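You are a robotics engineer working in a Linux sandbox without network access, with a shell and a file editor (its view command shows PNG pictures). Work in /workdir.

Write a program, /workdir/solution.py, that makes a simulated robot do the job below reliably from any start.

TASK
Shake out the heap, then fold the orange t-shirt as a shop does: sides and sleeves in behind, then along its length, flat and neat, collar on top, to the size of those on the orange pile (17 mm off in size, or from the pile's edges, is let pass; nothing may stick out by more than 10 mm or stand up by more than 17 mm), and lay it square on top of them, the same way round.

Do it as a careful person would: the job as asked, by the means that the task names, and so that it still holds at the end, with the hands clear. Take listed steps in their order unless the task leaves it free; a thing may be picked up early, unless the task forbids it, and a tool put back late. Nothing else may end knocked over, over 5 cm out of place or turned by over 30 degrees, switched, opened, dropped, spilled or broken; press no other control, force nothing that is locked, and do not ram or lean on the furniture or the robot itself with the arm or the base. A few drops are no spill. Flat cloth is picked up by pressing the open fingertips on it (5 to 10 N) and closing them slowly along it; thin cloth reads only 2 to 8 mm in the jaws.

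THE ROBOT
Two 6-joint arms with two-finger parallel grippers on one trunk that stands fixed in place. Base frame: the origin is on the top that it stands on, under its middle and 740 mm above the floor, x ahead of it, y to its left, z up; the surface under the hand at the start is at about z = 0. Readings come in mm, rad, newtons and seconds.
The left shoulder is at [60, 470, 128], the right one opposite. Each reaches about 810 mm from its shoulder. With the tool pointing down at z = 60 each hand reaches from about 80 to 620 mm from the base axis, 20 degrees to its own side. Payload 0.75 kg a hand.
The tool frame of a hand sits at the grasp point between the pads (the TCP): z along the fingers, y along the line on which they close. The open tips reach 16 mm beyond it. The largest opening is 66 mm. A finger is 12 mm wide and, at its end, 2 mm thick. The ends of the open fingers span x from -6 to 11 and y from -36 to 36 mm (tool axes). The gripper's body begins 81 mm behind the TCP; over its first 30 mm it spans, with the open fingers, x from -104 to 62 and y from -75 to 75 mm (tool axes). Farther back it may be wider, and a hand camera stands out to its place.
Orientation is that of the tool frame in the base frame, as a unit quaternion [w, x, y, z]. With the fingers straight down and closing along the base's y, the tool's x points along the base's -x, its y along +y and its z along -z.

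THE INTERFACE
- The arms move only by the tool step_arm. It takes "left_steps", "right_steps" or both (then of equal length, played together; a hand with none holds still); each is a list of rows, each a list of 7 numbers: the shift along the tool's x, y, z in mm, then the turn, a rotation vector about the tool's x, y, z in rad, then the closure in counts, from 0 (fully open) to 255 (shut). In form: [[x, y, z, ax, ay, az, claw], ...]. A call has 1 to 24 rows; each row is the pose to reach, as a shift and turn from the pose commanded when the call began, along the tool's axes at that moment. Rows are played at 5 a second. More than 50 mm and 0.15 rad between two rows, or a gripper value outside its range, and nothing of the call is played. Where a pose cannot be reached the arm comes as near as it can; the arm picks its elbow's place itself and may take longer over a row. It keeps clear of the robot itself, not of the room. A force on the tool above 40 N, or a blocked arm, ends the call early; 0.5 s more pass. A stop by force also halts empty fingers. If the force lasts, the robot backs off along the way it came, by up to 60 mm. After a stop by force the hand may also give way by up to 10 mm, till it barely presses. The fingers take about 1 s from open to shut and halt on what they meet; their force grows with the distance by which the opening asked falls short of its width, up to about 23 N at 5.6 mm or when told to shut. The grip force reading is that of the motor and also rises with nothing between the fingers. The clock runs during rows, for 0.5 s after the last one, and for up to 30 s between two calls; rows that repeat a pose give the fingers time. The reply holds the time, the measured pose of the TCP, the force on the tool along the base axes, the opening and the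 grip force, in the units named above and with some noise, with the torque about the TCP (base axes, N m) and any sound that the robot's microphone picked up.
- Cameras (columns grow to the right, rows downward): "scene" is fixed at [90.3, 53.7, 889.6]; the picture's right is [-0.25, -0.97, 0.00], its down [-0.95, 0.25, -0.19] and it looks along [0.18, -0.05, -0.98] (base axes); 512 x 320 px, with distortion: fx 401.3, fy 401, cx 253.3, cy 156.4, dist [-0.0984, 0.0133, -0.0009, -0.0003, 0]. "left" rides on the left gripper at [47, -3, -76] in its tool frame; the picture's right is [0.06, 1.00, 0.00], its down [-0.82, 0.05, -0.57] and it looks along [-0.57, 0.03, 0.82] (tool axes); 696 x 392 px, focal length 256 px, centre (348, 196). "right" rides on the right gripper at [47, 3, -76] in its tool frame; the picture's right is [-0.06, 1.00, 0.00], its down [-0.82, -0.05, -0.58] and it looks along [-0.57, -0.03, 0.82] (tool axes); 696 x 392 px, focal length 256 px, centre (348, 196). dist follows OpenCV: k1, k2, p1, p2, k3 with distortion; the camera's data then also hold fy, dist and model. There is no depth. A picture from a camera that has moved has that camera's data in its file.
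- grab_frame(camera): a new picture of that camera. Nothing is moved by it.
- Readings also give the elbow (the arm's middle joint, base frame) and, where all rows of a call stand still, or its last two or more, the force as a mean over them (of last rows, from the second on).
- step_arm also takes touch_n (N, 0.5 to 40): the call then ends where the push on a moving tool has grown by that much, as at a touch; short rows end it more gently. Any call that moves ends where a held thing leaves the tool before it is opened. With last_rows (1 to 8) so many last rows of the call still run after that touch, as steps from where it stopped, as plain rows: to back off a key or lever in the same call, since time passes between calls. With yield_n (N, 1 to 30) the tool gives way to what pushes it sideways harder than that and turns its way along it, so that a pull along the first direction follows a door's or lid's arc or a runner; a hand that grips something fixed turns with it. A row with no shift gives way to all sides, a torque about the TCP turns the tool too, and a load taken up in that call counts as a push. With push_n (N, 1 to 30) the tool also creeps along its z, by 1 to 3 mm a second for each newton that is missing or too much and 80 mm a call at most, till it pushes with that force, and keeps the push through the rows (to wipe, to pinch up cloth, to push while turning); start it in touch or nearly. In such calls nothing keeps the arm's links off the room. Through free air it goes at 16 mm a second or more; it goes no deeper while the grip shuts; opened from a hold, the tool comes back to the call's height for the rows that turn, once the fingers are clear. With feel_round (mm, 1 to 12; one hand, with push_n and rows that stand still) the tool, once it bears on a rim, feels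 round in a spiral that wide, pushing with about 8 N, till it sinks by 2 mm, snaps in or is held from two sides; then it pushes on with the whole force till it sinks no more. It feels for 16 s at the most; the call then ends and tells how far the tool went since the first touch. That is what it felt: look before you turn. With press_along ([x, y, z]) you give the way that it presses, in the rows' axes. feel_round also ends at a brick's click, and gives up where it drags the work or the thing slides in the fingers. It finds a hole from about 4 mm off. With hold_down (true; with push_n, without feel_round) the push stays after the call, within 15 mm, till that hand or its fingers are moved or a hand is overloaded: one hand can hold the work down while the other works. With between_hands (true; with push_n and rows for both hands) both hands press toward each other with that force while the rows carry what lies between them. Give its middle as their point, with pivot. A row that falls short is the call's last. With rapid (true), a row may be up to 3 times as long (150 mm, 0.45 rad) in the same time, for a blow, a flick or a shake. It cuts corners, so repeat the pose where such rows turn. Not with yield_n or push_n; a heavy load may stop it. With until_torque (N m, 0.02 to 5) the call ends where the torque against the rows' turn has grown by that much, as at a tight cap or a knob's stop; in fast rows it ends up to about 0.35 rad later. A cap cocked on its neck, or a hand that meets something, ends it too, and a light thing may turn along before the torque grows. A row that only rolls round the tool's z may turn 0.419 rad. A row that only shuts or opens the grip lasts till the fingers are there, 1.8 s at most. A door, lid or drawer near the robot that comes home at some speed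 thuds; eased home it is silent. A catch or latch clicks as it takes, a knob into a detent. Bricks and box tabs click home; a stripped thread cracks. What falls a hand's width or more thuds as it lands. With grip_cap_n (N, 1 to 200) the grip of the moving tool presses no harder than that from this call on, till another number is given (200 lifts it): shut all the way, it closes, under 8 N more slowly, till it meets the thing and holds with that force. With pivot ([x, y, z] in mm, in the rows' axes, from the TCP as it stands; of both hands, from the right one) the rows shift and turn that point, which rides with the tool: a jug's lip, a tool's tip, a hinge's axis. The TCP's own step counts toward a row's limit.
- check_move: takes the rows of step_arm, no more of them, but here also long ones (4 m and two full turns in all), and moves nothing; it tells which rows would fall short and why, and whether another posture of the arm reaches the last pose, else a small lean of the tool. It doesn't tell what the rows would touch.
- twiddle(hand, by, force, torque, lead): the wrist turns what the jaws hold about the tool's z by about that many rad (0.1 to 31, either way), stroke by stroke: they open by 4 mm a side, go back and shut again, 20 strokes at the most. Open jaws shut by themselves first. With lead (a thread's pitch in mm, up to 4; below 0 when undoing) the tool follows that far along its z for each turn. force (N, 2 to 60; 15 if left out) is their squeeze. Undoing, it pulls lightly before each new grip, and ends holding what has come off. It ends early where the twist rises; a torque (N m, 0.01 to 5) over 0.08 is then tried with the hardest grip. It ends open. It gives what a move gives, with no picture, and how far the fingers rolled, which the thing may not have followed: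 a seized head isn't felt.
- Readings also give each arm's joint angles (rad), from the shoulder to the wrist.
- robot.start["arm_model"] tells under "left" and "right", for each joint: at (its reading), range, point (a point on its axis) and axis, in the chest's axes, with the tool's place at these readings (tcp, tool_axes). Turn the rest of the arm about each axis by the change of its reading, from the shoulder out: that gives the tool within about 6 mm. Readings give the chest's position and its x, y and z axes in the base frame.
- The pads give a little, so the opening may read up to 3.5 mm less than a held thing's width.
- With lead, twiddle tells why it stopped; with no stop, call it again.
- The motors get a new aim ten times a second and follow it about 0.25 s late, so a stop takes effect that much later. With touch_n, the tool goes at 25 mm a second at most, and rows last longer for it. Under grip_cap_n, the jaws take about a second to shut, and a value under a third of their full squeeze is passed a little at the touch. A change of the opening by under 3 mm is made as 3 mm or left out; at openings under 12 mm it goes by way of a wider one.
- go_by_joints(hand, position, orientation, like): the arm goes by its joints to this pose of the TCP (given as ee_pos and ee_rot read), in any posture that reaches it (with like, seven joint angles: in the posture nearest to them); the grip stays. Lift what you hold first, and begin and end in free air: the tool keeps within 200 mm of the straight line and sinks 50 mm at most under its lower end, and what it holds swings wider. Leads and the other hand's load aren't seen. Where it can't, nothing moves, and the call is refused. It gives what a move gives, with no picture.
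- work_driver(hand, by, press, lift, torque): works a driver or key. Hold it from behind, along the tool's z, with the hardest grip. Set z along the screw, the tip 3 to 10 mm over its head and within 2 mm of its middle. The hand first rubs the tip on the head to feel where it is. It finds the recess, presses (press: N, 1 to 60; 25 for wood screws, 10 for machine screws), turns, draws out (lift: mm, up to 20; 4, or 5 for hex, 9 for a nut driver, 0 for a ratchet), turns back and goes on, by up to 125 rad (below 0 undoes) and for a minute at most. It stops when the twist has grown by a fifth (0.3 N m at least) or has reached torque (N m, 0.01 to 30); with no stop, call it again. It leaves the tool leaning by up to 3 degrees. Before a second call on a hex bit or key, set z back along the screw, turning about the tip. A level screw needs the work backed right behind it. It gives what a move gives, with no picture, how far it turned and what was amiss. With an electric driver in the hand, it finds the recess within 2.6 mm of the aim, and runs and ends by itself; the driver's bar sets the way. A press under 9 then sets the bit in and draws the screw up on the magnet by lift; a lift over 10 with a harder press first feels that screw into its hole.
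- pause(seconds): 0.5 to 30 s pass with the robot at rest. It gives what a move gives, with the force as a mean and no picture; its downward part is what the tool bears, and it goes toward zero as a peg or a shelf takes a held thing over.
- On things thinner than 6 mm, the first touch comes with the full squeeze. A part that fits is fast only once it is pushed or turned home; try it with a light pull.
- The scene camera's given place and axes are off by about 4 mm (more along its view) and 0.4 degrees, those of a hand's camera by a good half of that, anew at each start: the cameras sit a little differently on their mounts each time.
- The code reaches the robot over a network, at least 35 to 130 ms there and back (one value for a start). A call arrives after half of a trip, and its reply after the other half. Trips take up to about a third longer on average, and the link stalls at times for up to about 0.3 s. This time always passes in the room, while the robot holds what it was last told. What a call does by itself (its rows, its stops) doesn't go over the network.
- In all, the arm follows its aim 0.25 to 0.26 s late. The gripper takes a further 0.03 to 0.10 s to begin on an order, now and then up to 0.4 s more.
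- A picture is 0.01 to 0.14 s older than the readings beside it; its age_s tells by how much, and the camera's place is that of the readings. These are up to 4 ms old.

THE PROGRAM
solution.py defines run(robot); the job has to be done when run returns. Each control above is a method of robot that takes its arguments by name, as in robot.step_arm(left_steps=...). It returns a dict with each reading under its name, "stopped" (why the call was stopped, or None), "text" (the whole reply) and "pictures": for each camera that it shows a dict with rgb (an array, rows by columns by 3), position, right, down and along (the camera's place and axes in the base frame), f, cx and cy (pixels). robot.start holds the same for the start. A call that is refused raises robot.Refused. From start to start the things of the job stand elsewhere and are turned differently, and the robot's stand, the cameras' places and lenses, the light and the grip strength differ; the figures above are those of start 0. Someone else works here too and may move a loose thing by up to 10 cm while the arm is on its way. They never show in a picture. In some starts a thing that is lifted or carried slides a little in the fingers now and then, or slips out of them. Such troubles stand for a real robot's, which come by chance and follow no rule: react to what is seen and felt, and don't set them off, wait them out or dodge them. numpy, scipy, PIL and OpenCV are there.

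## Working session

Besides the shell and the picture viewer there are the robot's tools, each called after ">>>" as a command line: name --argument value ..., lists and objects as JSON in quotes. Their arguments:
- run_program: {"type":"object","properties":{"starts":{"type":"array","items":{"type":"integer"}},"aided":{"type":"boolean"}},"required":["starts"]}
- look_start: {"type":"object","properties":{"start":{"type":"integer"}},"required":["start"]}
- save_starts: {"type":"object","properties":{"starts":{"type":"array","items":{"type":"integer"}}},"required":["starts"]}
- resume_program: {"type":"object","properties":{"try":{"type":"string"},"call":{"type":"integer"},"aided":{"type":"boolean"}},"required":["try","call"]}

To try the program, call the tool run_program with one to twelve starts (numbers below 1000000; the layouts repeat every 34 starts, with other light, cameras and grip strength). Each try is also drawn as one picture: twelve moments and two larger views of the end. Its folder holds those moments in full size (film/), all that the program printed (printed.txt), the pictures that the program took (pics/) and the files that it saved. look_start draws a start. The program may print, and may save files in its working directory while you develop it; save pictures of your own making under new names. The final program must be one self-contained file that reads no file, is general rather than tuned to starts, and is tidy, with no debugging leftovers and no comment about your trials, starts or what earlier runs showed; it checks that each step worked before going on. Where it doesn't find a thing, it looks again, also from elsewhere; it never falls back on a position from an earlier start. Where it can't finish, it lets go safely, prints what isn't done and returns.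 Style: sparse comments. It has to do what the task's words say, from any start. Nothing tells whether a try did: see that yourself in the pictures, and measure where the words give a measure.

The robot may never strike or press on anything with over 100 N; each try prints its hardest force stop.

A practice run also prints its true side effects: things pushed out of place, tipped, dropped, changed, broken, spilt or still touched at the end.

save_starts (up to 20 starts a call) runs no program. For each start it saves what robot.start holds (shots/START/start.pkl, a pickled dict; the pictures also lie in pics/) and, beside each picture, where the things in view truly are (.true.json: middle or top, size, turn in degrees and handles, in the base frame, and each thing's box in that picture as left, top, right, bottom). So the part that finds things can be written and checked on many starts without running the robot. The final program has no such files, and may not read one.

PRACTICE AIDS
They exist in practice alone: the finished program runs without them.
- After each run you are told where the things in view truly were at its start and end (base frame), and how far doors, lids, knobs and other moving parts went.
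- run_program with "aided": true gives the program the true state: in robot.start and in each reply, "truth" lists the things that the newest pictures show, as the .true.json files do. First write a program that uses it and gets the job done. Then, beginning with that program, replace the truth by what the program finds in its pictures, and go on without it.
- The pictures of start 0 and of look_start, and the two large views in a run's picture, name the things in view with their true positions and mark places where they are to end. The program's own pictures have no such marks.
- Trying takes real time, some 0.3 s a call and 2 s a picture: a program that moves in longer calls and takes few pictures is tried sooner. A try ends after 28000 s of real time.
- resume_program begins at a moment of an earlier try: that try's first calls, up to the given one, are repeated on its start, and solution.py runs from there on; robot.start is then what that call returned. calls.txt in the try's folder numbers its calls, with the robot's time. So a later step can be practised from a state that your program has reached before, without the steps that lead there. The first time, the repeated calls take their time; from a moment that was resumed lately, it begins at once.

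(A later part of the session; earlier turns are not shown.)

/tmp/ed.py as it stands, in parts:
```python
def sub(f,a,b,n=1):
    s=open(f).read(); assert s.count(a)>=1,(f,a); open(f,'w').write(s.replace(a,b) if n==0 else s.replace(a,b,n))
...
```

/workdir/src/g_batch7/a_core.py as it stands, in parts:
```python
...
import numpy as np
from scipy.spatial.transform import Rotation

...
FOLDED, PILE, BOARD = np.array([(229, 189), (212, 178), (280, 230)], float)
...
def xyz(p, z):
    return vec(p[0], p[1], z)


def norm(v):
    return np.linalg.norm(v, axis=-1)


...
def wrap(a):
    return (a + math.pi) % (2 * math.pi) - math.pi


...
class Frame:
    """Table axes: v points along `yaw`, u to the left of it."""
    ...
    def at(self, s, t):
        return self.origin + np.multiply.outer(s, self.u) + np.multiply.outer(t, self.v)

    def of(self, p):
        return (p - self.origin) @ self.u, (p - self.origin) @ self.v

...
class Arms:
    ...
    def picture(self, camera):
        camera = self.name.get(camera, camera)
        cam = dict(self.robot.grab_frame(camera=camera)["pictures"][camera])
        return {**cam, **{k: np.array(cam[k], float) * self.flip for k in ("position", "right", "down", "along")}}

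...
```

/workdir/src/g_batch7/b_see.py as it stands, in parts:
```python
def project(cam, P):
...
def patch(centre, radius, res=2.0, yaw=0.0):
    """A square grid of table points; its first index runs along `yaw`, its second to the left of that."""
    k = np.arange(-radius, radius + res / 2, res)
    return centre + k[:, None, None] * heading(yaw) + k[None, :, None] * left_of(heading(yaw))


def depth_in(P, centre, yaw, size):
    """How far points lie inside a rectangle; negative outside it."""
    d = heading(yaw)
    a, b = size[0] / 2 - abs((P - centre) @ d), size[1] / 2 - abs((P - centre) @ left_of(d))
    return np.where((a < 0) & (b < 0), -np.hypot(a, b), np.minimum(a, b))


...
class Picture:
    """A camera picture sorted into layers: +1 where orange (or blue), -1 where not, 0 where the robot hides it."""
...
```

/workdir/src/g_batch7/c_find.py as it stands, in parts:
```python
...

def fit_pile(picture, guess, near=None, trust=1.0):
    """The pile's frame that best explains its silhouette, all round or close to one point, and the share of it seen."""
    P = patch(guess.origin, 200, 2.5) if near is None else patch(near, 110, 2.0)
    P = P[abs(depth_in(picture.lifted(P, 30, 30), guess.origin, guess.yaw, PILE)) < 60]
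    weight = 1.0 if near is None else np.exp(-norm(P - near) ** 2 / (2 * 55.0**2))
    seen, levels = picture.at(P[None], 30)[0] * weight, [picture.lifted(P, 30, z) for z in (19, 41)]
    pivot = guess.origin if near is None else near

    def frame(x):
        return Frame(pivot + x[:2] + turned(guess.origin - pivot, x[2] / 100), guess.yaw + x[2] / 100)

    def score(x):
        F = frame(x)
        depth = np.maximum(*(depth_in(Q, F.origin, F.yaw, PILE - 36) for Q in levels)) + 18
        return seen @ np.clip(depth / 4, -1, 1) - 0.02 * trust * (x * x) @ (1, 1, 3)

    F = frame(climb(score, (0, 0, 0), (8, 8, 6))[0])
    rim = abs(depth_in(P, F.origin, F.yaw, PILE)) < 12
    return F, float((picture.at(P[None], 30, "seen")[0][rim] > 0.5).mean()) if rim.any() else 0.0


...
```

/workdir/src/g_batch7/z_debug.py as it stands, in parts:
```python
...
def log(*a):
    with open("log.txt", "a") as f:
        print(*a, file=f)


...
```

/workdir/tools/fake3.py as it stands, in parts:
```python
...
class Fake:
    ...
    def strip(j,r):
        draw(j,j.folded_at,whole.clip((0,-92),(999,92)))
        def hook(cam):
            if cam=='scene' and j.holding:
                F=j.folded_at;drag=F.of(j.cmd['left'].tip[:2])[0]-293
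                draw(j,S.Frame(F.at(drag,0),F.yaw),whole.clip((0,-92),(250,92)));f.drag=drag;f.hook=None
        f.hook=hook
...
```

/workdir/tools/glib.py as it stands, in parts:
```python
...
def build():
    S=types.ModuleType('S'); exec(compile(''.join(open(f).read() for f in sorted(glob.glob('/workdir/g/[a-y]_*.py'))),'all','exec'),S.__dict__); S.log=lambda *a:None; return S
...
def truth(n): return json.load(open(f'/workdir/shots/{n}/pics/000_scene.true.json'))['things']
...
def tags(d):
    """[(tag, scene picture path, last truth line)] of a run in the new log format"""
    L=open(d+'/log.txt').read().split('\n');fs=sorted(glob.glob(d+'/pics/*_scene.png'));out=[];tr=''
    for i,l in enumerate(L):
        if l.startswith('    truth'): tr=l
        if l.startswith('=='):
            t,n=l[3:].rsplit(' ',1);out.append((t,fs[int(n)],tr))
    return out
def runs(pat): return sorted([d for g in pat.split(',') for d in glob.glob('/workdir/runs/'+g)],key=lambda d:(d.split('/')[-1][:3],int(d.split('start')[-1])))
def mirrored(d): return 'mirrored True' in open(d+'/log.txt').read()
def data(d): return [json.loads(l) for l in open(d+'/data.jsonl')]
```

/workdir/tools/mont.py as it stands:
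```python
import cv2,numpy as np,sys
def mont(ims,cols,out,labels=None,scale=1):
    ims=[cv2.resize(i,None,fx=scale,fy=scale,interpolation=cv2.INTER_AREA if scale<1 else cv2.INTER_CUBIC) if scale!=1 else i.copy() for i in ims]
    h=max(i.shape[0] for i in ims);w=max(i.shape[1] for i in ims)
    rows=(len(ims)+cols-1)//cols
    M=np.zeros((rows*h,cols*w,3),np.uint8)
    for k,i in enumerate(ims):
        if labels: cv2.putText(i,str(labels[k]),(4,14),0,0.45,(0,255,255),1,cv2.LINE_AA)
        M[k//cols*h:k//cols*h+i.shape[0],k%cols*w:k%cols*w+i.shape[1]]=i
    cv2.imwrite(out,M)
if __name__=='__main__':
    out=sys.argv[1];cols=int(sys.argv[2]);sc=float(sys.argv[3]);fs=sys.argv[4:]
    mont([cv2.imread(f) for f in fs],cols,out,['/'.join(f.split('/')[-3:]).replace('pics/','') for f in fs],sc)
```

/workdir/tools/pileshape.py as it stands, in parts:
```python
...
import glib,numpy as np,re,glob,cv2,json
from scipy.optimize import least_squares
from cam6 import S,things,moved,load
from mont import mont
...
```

```bash
cd /workdir && cp -r g src/g_pre8 && : > g/z_variants.txt && python3 - <<'E'
import sys; sys.path.insert(0,'tools')
from ed import *
sub('g/a_core.py','from scipy.spatial.transform import Rotation','from scipy.optimize import least_squares\nfrom scipy.spatial.transform import Rotation')
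sub('g/c_find.py','''def fit_pile(picture, guess, near=None, trust=1.0):''','''def board_rim(picture, board):
    """Points near the board's expected outline at which the picture shows blue ending on the bare table."""
    P = patch(board.origin, 230, 1.5)
    near = abs(depth_in(P, board.origin, board.yaw, BOARD)) < 40
    blue = cv2.morphologyEx(((picture.at(P, 4, "blue") > 0) & near).astype(np.uint8), cv2.MORPH_OPEN, np.ones((2, 2)))
    bare = (picture.at(P, 4, "blue") < -0.5) & (picture.at(P, 4) < -0.5)
    hull = np.zeros_like(blue)
    if blue.any():
        cv2.polylines(hull, [cv2.convexHull(cv2.findNonZero(blue))], True, 1, 3)
    return P[(blue > cv2.erode(blue, np.ones((3, 3)))) & (cv2.dilate(bare.astype(np.uint8), np.ones((5, 5))) > 0) & (hull > 0)]


def anchor(picture, board, pivot, doubt=(20, 20, 5, 0.05, 0.05, 0.08)):
    """Moves and turns the picture's camera about `pivot` till it shows the board where it lies. Gives the shift and the turn."""
    cam, P = picture.cam, board_rim(picture, board)
    if len(P) < 50:
        return None
    rays = np.column_stack([P, np.full(len(P), 4)]) - cam["position"]

    def moved(x):
        Q = Rotation.from_rotvec(x[3:]).as_matrix()
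        return pivot + x[:3] + Q @ (cam["position"] - pivot), Q

    def misses(x, slack):
        eye, Q = moved(x * doubt)
        d = rays @ Q.T
        miss = depth_in(eye[:2] + d[:, :2] * (4 - eye[2]) / d[:, 2:], board.origin, board.yaw, BOARD - 1.5)
        return np.append(0.2 * slack * np.sign(miss) * np.sqrt(np.log1p((miss / slack) ** 2)), x)

    x = np.zeros(6)
    for slack in (20, 6, 2):
        x = least_squares(misses, x, args=(slack,)).x
    eye, Q = moved(x * doubt)
    picture.cam = {**cam, "position": eye, **{k: Q @ cam[k] for k in ("right", "down", "along")}}
    picture.miss = len(P), np.percentile(abs(misses(x, 2)[:-6]) / 0.2, (50, 90)).round(1)  # DEBUG
    return x * doubt


def fit_pile(picture, guess, near=None, trust=1.0):''')
E
cat > tools/anch.py <<'E'
import sys; sys.path.insert(0,'/workdir/tools')
import glib,numpy as np,glob,re,cv2,time
from mont import mont
S=glib.build();np.set_printoptions(suppress=True,precision=1)
ims=[];lab=[]
def draw(p,B,z=4,r=200,marks=()):
    k=np.arange(r,-r,-1.);T,Sx=np.meshgrid(k,k,indexing='ij');P=B.at(Sx,T)
    uv=S.project(p.cam,np.concatenate([P,np.full(P.shape[:-1]+(1,),z)],-1)).astype(np.float32)
    im=cv2.remap(p.cam['rgb'][...,::-1].copy(),uv,None,cv2.INTER_CUBIC)
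    cv2.rectangle(im,(r-115,r-140),(r+115,r+140),(0,255,0),1)
    for q in marks:
        s,t=B.of(q);cv2.circle(im,(int(r-s),int(r-t)),1,(0,0,255),-1)
    return im
for d in glib.runs(sys.argv[1]):
    T=glib.tags(d);m=glib.mirrored(d);f=np.array([1,-1 if m else 1]);n=d.split('start')[-1]
    if not any(x[0]=='landed' for x in T): continue
    D=glib.data(d);A=[t for r in D for t in (r.get('truth') or [])]
    def fr(t):
        a=np.radians(t['yaw']+90);return S.Frame(np.array(t['centre'][:2])*f,a*f[1])
    B=fr([t for t in A if t['name']=='shirt board'][0]);top=fr([t for t in A if t['name'].startswith('folded') and t['centre'][2]>30][0])
    hand='right' if m else 'left';num=lambda p:int(p.split('/')[-1][:3])
    L=sorted(glob.glob(d+f'/pics/*_{hand}.png'));st=[x for x in T if x[0]=='stack'][-1][1];la=[x for x in T if x[0]=='landed'][-1][1]
    over,sight=[p for p in L if num(p)<num(st)][-2:];land=[p for p in L if num(p)>num(la)][0]
    out=n
    for name,p in (('scene',st),('over',over)):
        P=S.Picture(glib.cam(p,m));t0=time.time();x=S.anchor(P,B,S.xyz(B.origin,0))
        if x is None: out+=f' {name} none';continue
        G,sh=S.fit_pile(P,B);out+=f" | {name} {x[:3]} {np.degrees(x[3:])} {P.miss} pile {np.array(top.of(G.origin))} {np.degrees(S.wrap(G.yaw-top.yaw)):.1f} {sh:.1f}"
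        ims.append(draw(P,B));lab.append(n+name)
    print(out)
    for name,p in (('sight',sight),('land',land)):
        c=glib.cam(p,m);P=S.Picture(c)
        r=min(D,key=lambda r:np.linalg.norm(np.array(r[hand+'_ee_pos'])*[1,f[1],1]+S.Rotation.from_quat(np.roll(r[hand+'_ee_rot'],-1)).as_matrix()@[47,0,-76]*[1,f[1],1]-c['position']))
        tip=(np.array(r[hand+'_ee_pos'])+16*S.Rotation.from_quat(np.roll(r[hand+'_ee_rot'],-1)).as_matrix()[:,2])*[1,f[1],1]
        x=S.anchor(P,B,tip)
        if x is None: print('   ',name,'none');continue
        sh=[t for t in A if t['name']=='orange t-shirt'][-1];C=np.array(sh['corners'])[:,:2]*f;c0=C[S.norm(C-tip[:2]).argmin()]
        print('   ',name,x[:3],np.degrees(x[3:]),P.miss,'tip',np.array(top.of(tip[:2])),'->',np.array(top.of(tip[:2]+x[:2])),'corner',np.array(top.of(c0)),'diff',np.array(top.of(c0))-top.of(tip[:2]+x[:2]))
        ims.append(draw(P,B,marks=S.board_rim(P,B)));lab.append(n+name)
    print('   ',[l for l in open(d+'/log.txt') if l.startswith('held')][-1].strip())
mont(ims,8,'/workdir/view/a.png',lab)
E
python3 tools/anch.py '029_*'
```

```text
544 | scene [ 0.4 -0.7 -4.1] [-0.6  0.   0.4] (423, array([0.4, 0.9])) pile [-3.5 -6.3] 1.4 1.0 | over [-5.5 -0.2  6.9] [0.7 0.5 3.4] (516, array([0.4, 1. ])) pile [-2.5 -5.7] 0.7 1.0
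    sight [-15.6  -0.4   0.2] [-1.7  2.1  2.9] (108, array([0.5, 0.9])) tip [ 63.3 -92.3] -> [  64.3 -107.9] corner [  74.4 -104.9] diff [10.1  3. ]
    land [-16.1  -2.   -0.9] [-0.9  1.7  2.9] (166, array([0.5, 2.3])) tip [ 65.4 -68.9] -> [ 64.8 -85.1] corner [  74.4 -104.9] diff [  9.6 -19.8]
    held [[36.0, -77.0], [22.0, 73.0]] sides [  94. -100.]
545 | scene [-4.   8.6 10.2] [-5.8 -3.  -1.9] (182, array([1.4, 2.8])) pile [-6.  1.] -0.4 1.0 | over [-0.1 -7.5 -4.3] [-0.5 -0.1  2.3] (716, array([0.4, 0.8])) pile [ 3.6 -3.4] 0.3 1.0
    sight [-3.3 -5.5 -0.4] [0.1 0.7 2.2] (137, array([0.5, 1.3])) tip [-66.3 -92.8] -> [-60.  -91.6] corner [ -76.  -110.3] diff [-16.  -18.7]
    land [-3.5  2.6 -2.1] [-1.4 -0.4 -6.5] (133, array([2. , 3.5])) tip [-68.5 -87.3] -> [-69.7 -83.1] corner [ -76.  -110.3] diff [ -6.3 -27.1]
    held [[28.0, 71.0], [21.0, -79.0]] sides [ 96. -98.]
546 | scene [-4.2 -1.5  4.8] [3.2 2.  0.2] (320, array([0.5, 1.1])) pile [-6.  -1.2] 0.1 1.0 | over [-25.1 -16.4   9.3] [-2.6  3.5 -1.9] (526, array([0.4, 0.9])) pile [-2.8 -5.6] -0.3 1.0
    sight [ 3.1 10.1 -4.2] [2.6 1.3 0.3] (299, array([0.4, 0.8])) tip [ 65.4 -82.9] -> [ 75.3 -79.5] corner [  66.8 -106.7] diff [ -8.6 -27.2]
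    land [ 2.8  0.1 -1.4] [-0.1  1.5  0.1] (87, array([0.6, 4.1])) tip [ 46.1 -98.7] -> [ 46.1 -95.9] corner [  66.8 -106.7] diff [ 20.7 -10.8]
    held [[24.0, -71.0], [22.0, 76.0]] sides [ 96. -96.]
547 | scene [-10.1  -2.8   5.3] [-0.1  0.1 -0.1] (373, array([0.3, 0.8])) pile [-2.9 -3.2] 0.1 1.0 | over [ 4.6 13.1 -9.2] [ 2.6 -1.1  1.8] (555, array([0.4, 0.8])) pile [-2.  -4.3] -0.3 1.0
    sight [ 3.2 -0.4  1.8] [-2.4 -0.1  0.1] (81, array([0.5, 1.1])) tip [ 69.5 -82.4] -> [ 69.5 -79.2] corner [  92.3 -102. ] diff [ 22.8 -22.8]
    land [ -0.5 -16.6   0.4] [-1.3 -0.2 -0.5] (231, array([0.5, 1.6])) tip [ 82.8 -91.3] -> [ 66.3 -89.8] corner [  92.3 -102. ] diff [ 26.  -12.2]
    held [[26.0, -73.0], [22.0, 78.0]] sides [ 98. -97.]
548 | scene [-6.4 -1.7  1.3] [ 0.7  0.5 -0. ] (530, array([0.5, 1.3])) pile [-4.2 -3.4] 0.4 0.9 | over [-2.4  3.4  1.3] [0.4 0.3 0.2] (628, array([0.4, 0.9])) pile [-3.  -4.8] -0.3 1.0
    sight [-2.9 -5.4 -0.4] [-0.5  0.8  0.8] (84, array([0.5, 1.3])) tip [ 63.3 -83.6] -> [ 57.2 -84.8] corner [  75.3 -116.1] diff [ 18.1 -31.3]
    land [-1.6 -0.1 -0.6] [-0.7  0.8 -0.2] (95, array([0.7, 4. ])) tip [ 67.3 -89.3] -> [ 66.7 -90.7] corner [  75.3 -116.1] diff [  8.7 -25.4]
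    held [[30.0, -68.0], [22.0, 65.0]] sides [ 89. -92.]
549 | scene [-2.2 -6.4 16.1] [-0.6 -0.1 -0.8] (617, array([0.5, 1.1])) pile [2.  0.4] -1.1 1.0 | over [-1.1 16.2  0.7] [0.9 0.6 3.5] (703, array([0.5, 1. ])) pile [ 1.3 -2.7] -0.7 1.0
    sight [-3.4 -2.3 -0.8] [ 1.5  4.  -0.8] (232, array([0.5, 1. ])) tip [-73.7 -95.1] -> [-73.1 -91. ] corner [ -90.7 -124.3] diff [-17.6 -33.3]
    land [-12.6   5.2  -1.6] [-0.5 -1.3 -7.1] (145, array([1.1, 2.5])) tip [-58.  -96.2] -> [-68.3 -87.2] corner [ -90.7 -124.3] diff [-22.4 -37.2]
    held [[28.0, 72.0], [17.0, -71.0]] sides [ 97. -93.]
553 | scene [-8.9  0.6  1.5] [1.3 0.4 0.3] (285, array([0.4, 0.9])) pile [-3.4 -5.1] 0.4 0.8 | over [-32.4 -22.8  15. ] [-2.8  3.   0.8] (451, array([0.4, 0.8])) pile [-1.9 -5.5] -0.5 1.0
    sight [-18.4   9.8  -1.5] [2.2 2.3 4.1] (301, array([0.5, 1. ])) tip [ 63.7 -81.9] -> [  73.8 -100.2] corner [ 58.7 -97. ] diff [-15.1   3.2]
    land [-18.7  -0.7  -0.7] [-0.1  1.7  3. ] (63, array([0.8, 2.7])) tip [ 45.6 -72.5] -> [ 45.3 -91.1] corner [ 58.7 -97. ] diff [13.4 -5.9]
    held [[25.0, -67.0], [21.0, 70.0]] sides [ 89. -94.]
554 | scene [-0.1  1.5  0.5] [0.2 0.5 0. ] (348, array([0.4, 0.8])) pile [-4.7 -4.8] 0.6 0.6 | over [-1.2 -9.4 -2.3] [ 0.1 -0.5  2.9] (512, array([0.3, 0.8])) pile [-2.7 -4.7] -0.1 1.0
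    sight [-11.8  -5.6  -1.7] [-1.1  2.5  0. ] (111, array([0.4, 1.1])) tip [ 59.8 -90.6] -> [  55.  -102.7] corner [  82.6 -106.5] diff [27.6 -3.7]
    land [-10.6  -2.6  -2.2] [-0.9  2.4 -0.2] (72, array([0.6, 1.8])) tip [ 64.8 -71.4] -> [ 63.  -82.2] corner [  82.6 -106.5] diff [ 19.7 -24.3]
    held [[21.0, -66.0], [22.0, 72.0]] sides [ 92. -91.]
556 | scene [ 1.9 -4.7  3.2] [0.9 0.4 0.2] (164, array([0.5, 1.3])) pile [ 3.2 -1.7] 0.3 1.0 | over [-6.5  2.1 -3.7] [ 0.8  0.4 -1.3] (559, array([0.3, 0.7])) pile [ 1.8 -2.9] 0.1 1.0
    sight [-2.3 -6.4 -3. ] [ 0.7 -1.5 -1.4] (166, array([0.4, 0.9])) tip [-76.  -87.7] -> [-69.8 -84.8] corner [ -63.3 -114. ] diff [  6.5 -29.1]
    land [-1.  -0.7 -0.4] [-0.   0.1 -1.1] (70, array([0.5, 4. ])) tip [-62.1 -91.8] -> [-61.5 -90.7] corner [ -63.3 -114. ] diff [ -1.9 -23.3]
    held [[20.0, 65.0], [22.0, -86.0]] sides [  91. -104.]
557 | scene [ -0.1 -10.4  -3. ] [-0.2  0.7  0.2] (433, array([0.4, 0.9])) pile [3.4 0.7] 0.3 1.0 | over [-33.2  -0.1  -0.4] [-0.7  4.  -3.4] (563, array([0.4, 0.9])) pile [ 1.5 -2.3] 0.5 1.0
    sight [ 6.1 -6.5 -0.5] [-0.3 -0.4  0.2] (166, array([0.6, 2.8])) tip [-81.3 -91.6] -> [-73.8 -96.3] corner [ -75.9 -102.4] diff [-2.1 -6.1]
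    land [ 4.8 -6.4 -0.7] [-0.6 -0.4  0. ] (99, array([0.6, 4.3])) tip [-70.6 -76.9] -> [-63.3 -80.4] corner [ -75.9 -102.4] diff [-12.5 -21.9]
    held [[27.0, 69.0], [19.0, -78.0]] sides [ 95. -98.]
564 | scene [ 5.1 -1.8  1.9] [ 0.1 -0.4 -0.1] (203, array([0.1, 1.2])) pile [3.  1.1] -0.9 1.0 | over [2.9 5.2 1.4] [ 1.1 -0.7  0.6] (509, array([0.3, 0.7])) pile [ 2.6 -2.4] -0.7 1.0
    sight [-4.1 -4.2 -3. ] [ 2.4 -0.  -1.5] (148, array([0.4, 0.7])) tip [-70.2 -83.1] -> [-66.1 -78.9] corner [-55.8 -94. ] diff [ 10.4 -15.1]
    land [-3.6  6.8 -0.6] [ 0.1  0.  -1.7] (63, array([0.5, 4.3])) tip [-51.6 -92.4] -> [-58.5 -89. ] corner [-55.8 -94. ] diff [ 2.8 -5. ]
    held [[18.0, 60.0], [20.0, -87.0]] sides [  84. -104.]
```

View /workdir/view/a.png

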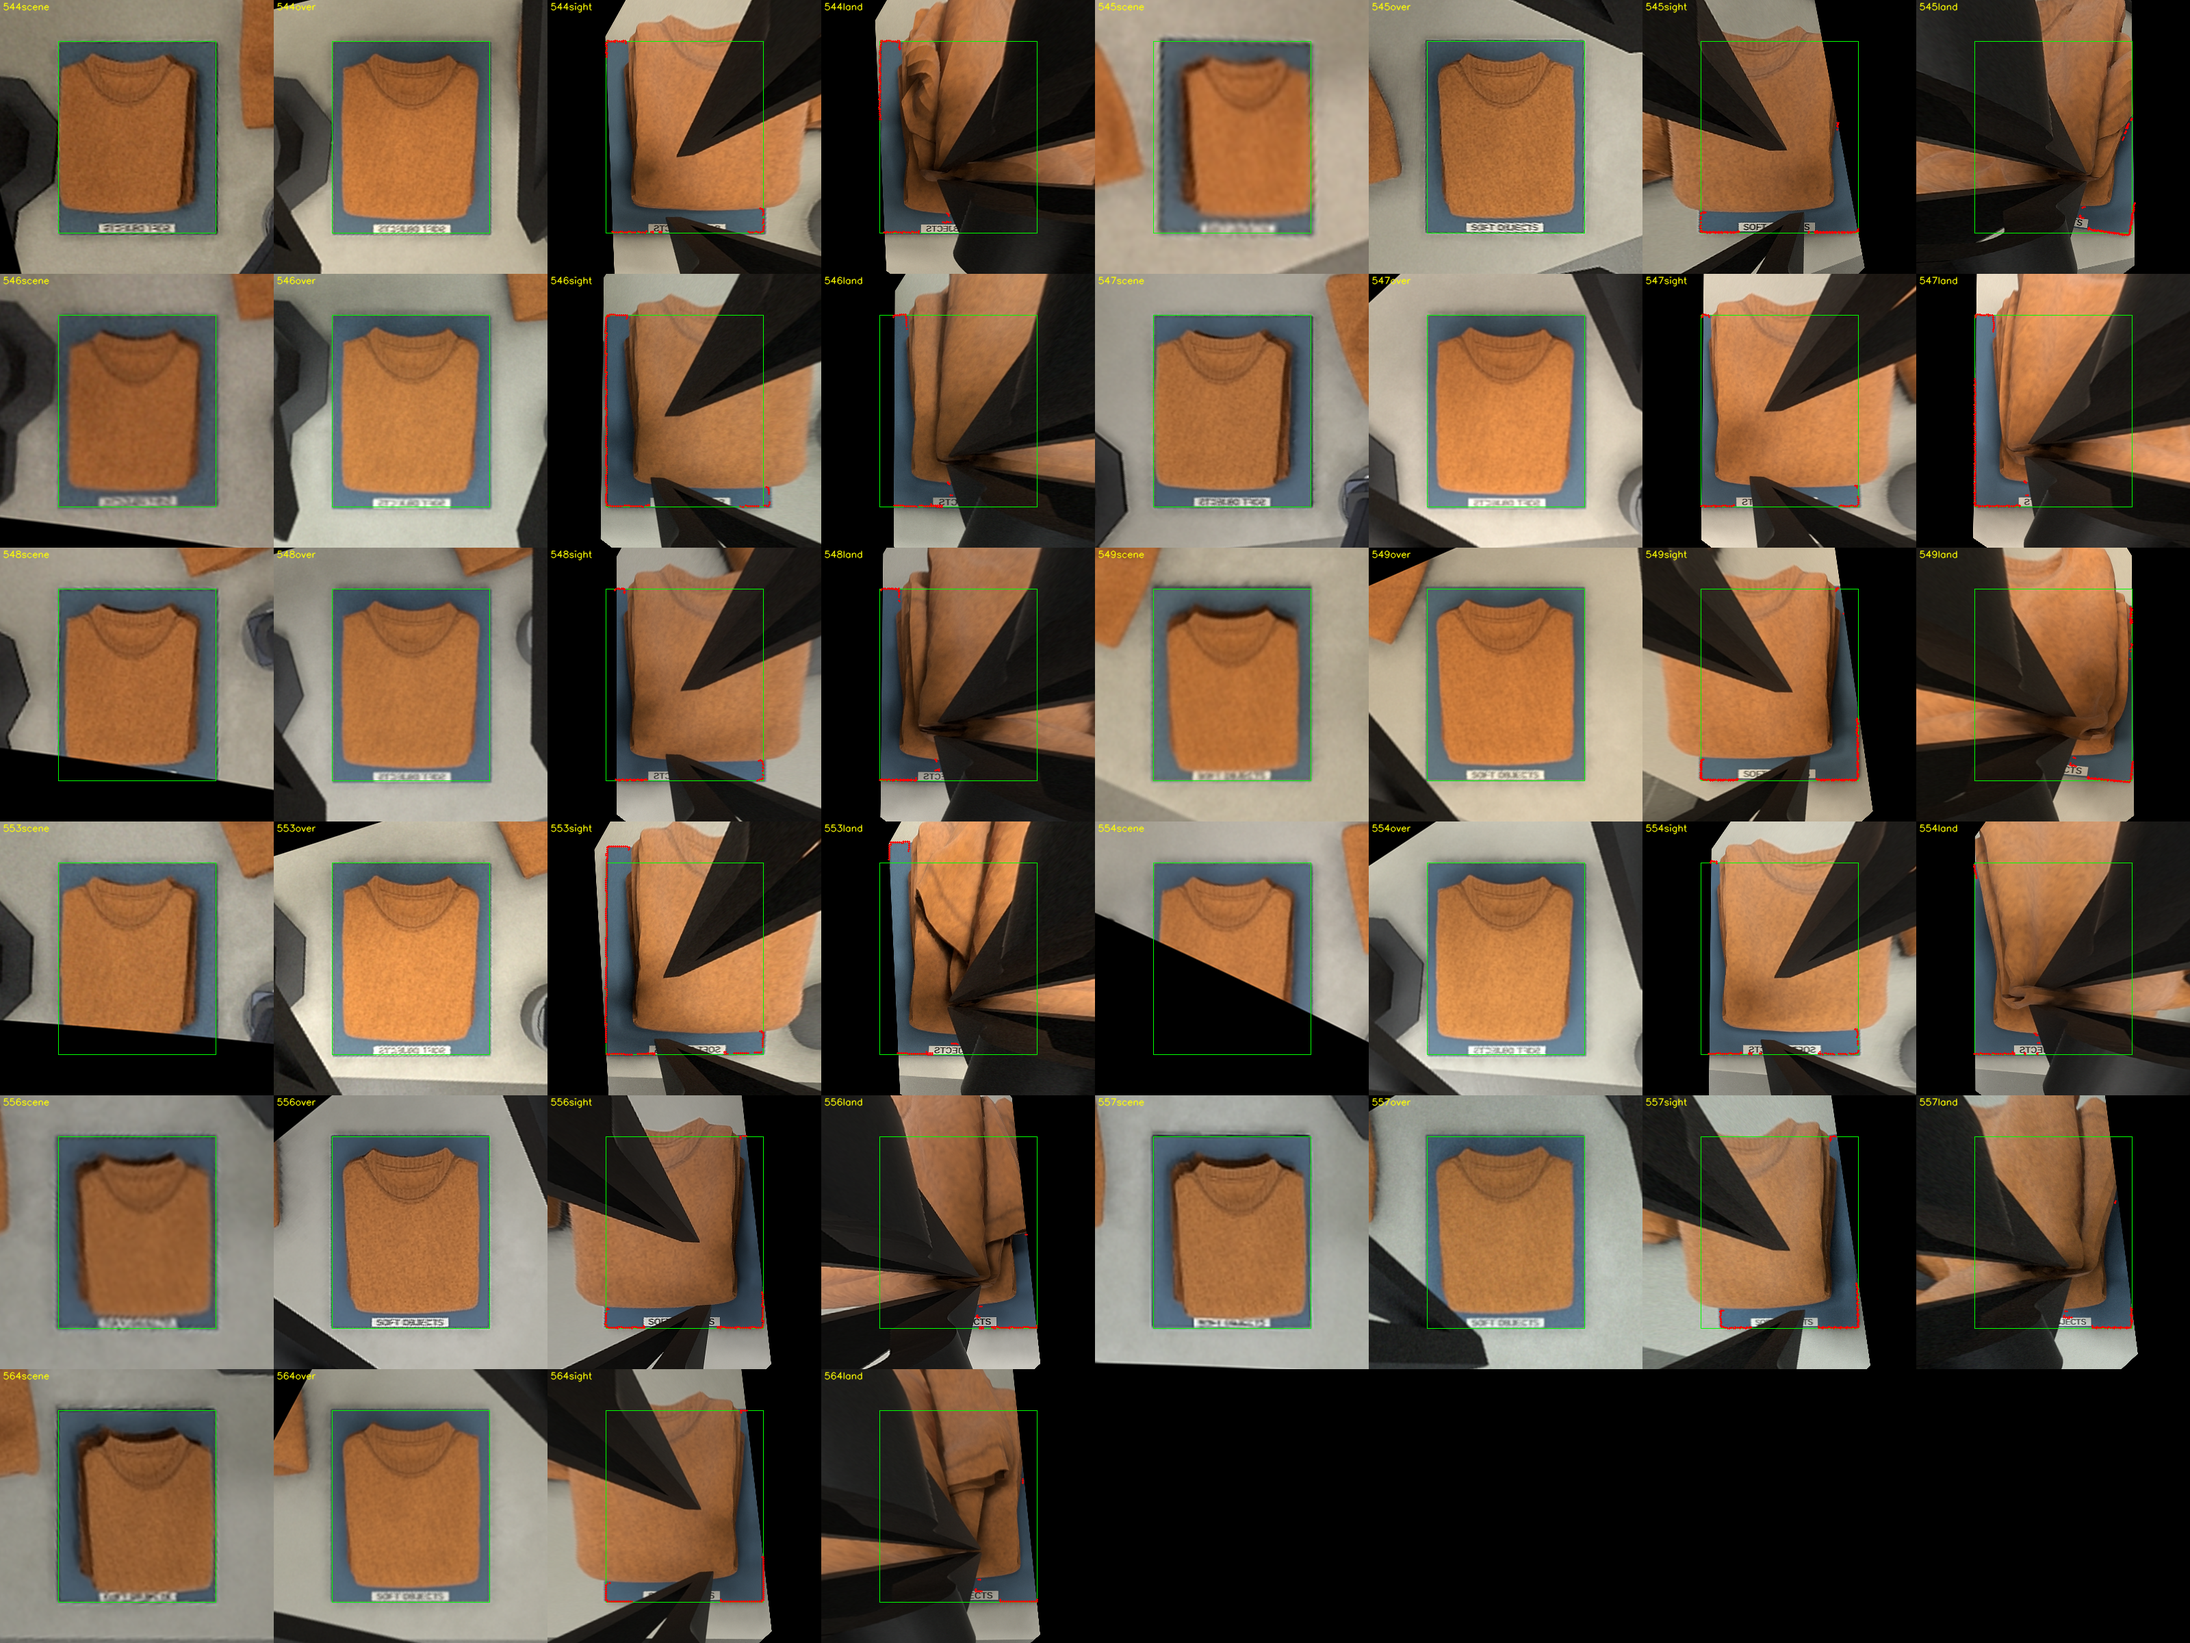

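```bash
cd /workdir && python3 - <<'E'
import sys; sys.path.insert(0,'tools')
import glib,numpy as np,cv2
from mont import mont
S=glib.build()
PILES={2:(20,-252,-3),8:(-40,-235,0),23:(-40,-250,0),24:(-96,-222,18),25:(-85,-200,0),26:(33,-202,-6),27:(-70,-235,-5)}
res={}
for n in glib.SHOTS:
    T=glib.truth(n);p=[t for t in T if t['name'].startswith('folded') and t['centre'][2]>30]
    if not p and n%34 not in PILES: continue
    x,y,a=(*p[0]['centre'][:2],p[0]['yaw']+90) if p else PILES[n%34]
    F=S.Frame((x,y),np.radians(a));c=glib.cam(f'/workdir/shots/{n}/pics/000_scene.png');H,W=c['rgb'].shape[:2]
    def least(s):
        t=np.arange(260,-130,-5.);uv=S.project(c,np.column_stack([F.at(s,t),np.full(len(t),55)]))
        ok=(uv[:,0]>2)&(uv[:,0]<W-2)&(uv[:,1]>2)&(uv[:,1]<H-2)
        return int(t[ok].min()) if ok.any() else 999
    res.setdefault(n%34,[]).append((least(105),least(-105)))
    res[n%34].insert(0,(round(x),round(y),round(a))) if len(res[n%34])==1 else 0
for k in sorted(res): print(k,res[k])
E
python3 tools/endv.py '029_*' 'towing,landed' 8
```

```text
0 [(99, -257, -5), (-125, -125), (10, 999), (-125, -125), (-125, -125), (-125, -125), (-125, -125), (-125, -125), (-125, -125)]
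1 [(345, 298, 161), (-125, -125), (-125, -125), (-125, -125), (-125, -125), (-125, -125), (-125, -125), (-125, -125)]
2 [(20, -252, -3), (-125, -110), (-125, -125), (-125, -125), (-125, -125), (-125, -125), (-125, -125), (-125, -125)]
3 [(150, -202, 7), (-105, -125), (-125, -125), (-60, -25), (-25, 80), (-125, -125)]
4 [(-7, -217, 17), (-35, 100), (-70, -30), (-125, -125), (-125, -125), (-75, 45), (-115, -85)]
5 [(341, 236, 206), (-125, -125), (-125, -125), (-125, -125), (-125, -125), (-125, -125), (-125, -125)]
6 [(314, 333, 175), (-125, -125)]
7 [(315, 154, 173), (-125, -125), (-125, -125), (-125, -125), (-125, -125), (-125, -125)]
8 [(-40, -235, 0), (-125, -125), (-125, -125), (-125, -125), (-125, -125)]
9 [(78, -217, -1), (-65, -40), (-95, -80)]
10 [(120, -252, -4), (-35, 30), (-110, -95), (-45, 25), (-60, 35)]
11 [(181, -209, -4), (-125, -125), (-125, -125), (-125, -125)]
12 [(321, 254, 185), (-125, -125), (-125, -125), (-125, -125), (-125, -125), (-125, -125), (-125, 90), (-125, -125)]
13 [(324, 267, 191), (-125, -125), (-125, -125)]
14 [(190, -245, 8), (-125, -125)]
15 [(252, 191, 197), (-125, -125)]
16 [(89, -270, -6), (-125, -125)]
17 [(164, -238, -26), (-125, 135), (-125, 35), (-125, -125)]
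18 [(-3, -210, 6), (-125, -125)]
19 [(6, -219, 9), (-30, 25)]
20 [(351, 309, 182), (-125, -125), (-125, -125)]
21 [(309, 376, 200), (-125, -125), (-125, -125), (-125, -125)]
22 [(331, 136, 167), (-125, -125), (-125, -125), (-125, -125)]
23 [(-40, -250, 0), (-125, -125)]
24 [(-96, -222, 18), (-125, -125), (-45, -70), (-125, -125), (-125, -125)]
25 [(-85, -200, 0), (-125, 999), (-125, 0), (-80, -85), (-125, -125)]
26 [(33, -202, -6), (-125, -125), (-125, -65), (-125, -125), (-125, -125), (-125, -125), (-105, -20), (-125, -95), (-125, -125), (-125, -125), (-125, -125), (-125, -125), (-125, -125), (-125, -125), (-125, -125)]
27 [(-70, -235, -5), (-10, 190)]
28 [(351, 392, 186), (-125, -125), (-125, -125), (-125, -125), (-125, -125)]
29 [(46, -238, 8), (-125, -125)]
30 [(327, 384, 179), (-125, -125), (-125, -125)]
31 [(199, -219, 19), (-125, -125)]
32 [(351, 156, 155), (-125, -125), (-125, -125)]
33 [(-23, -249, 3), (-125, -90), (-125, -90)]
```

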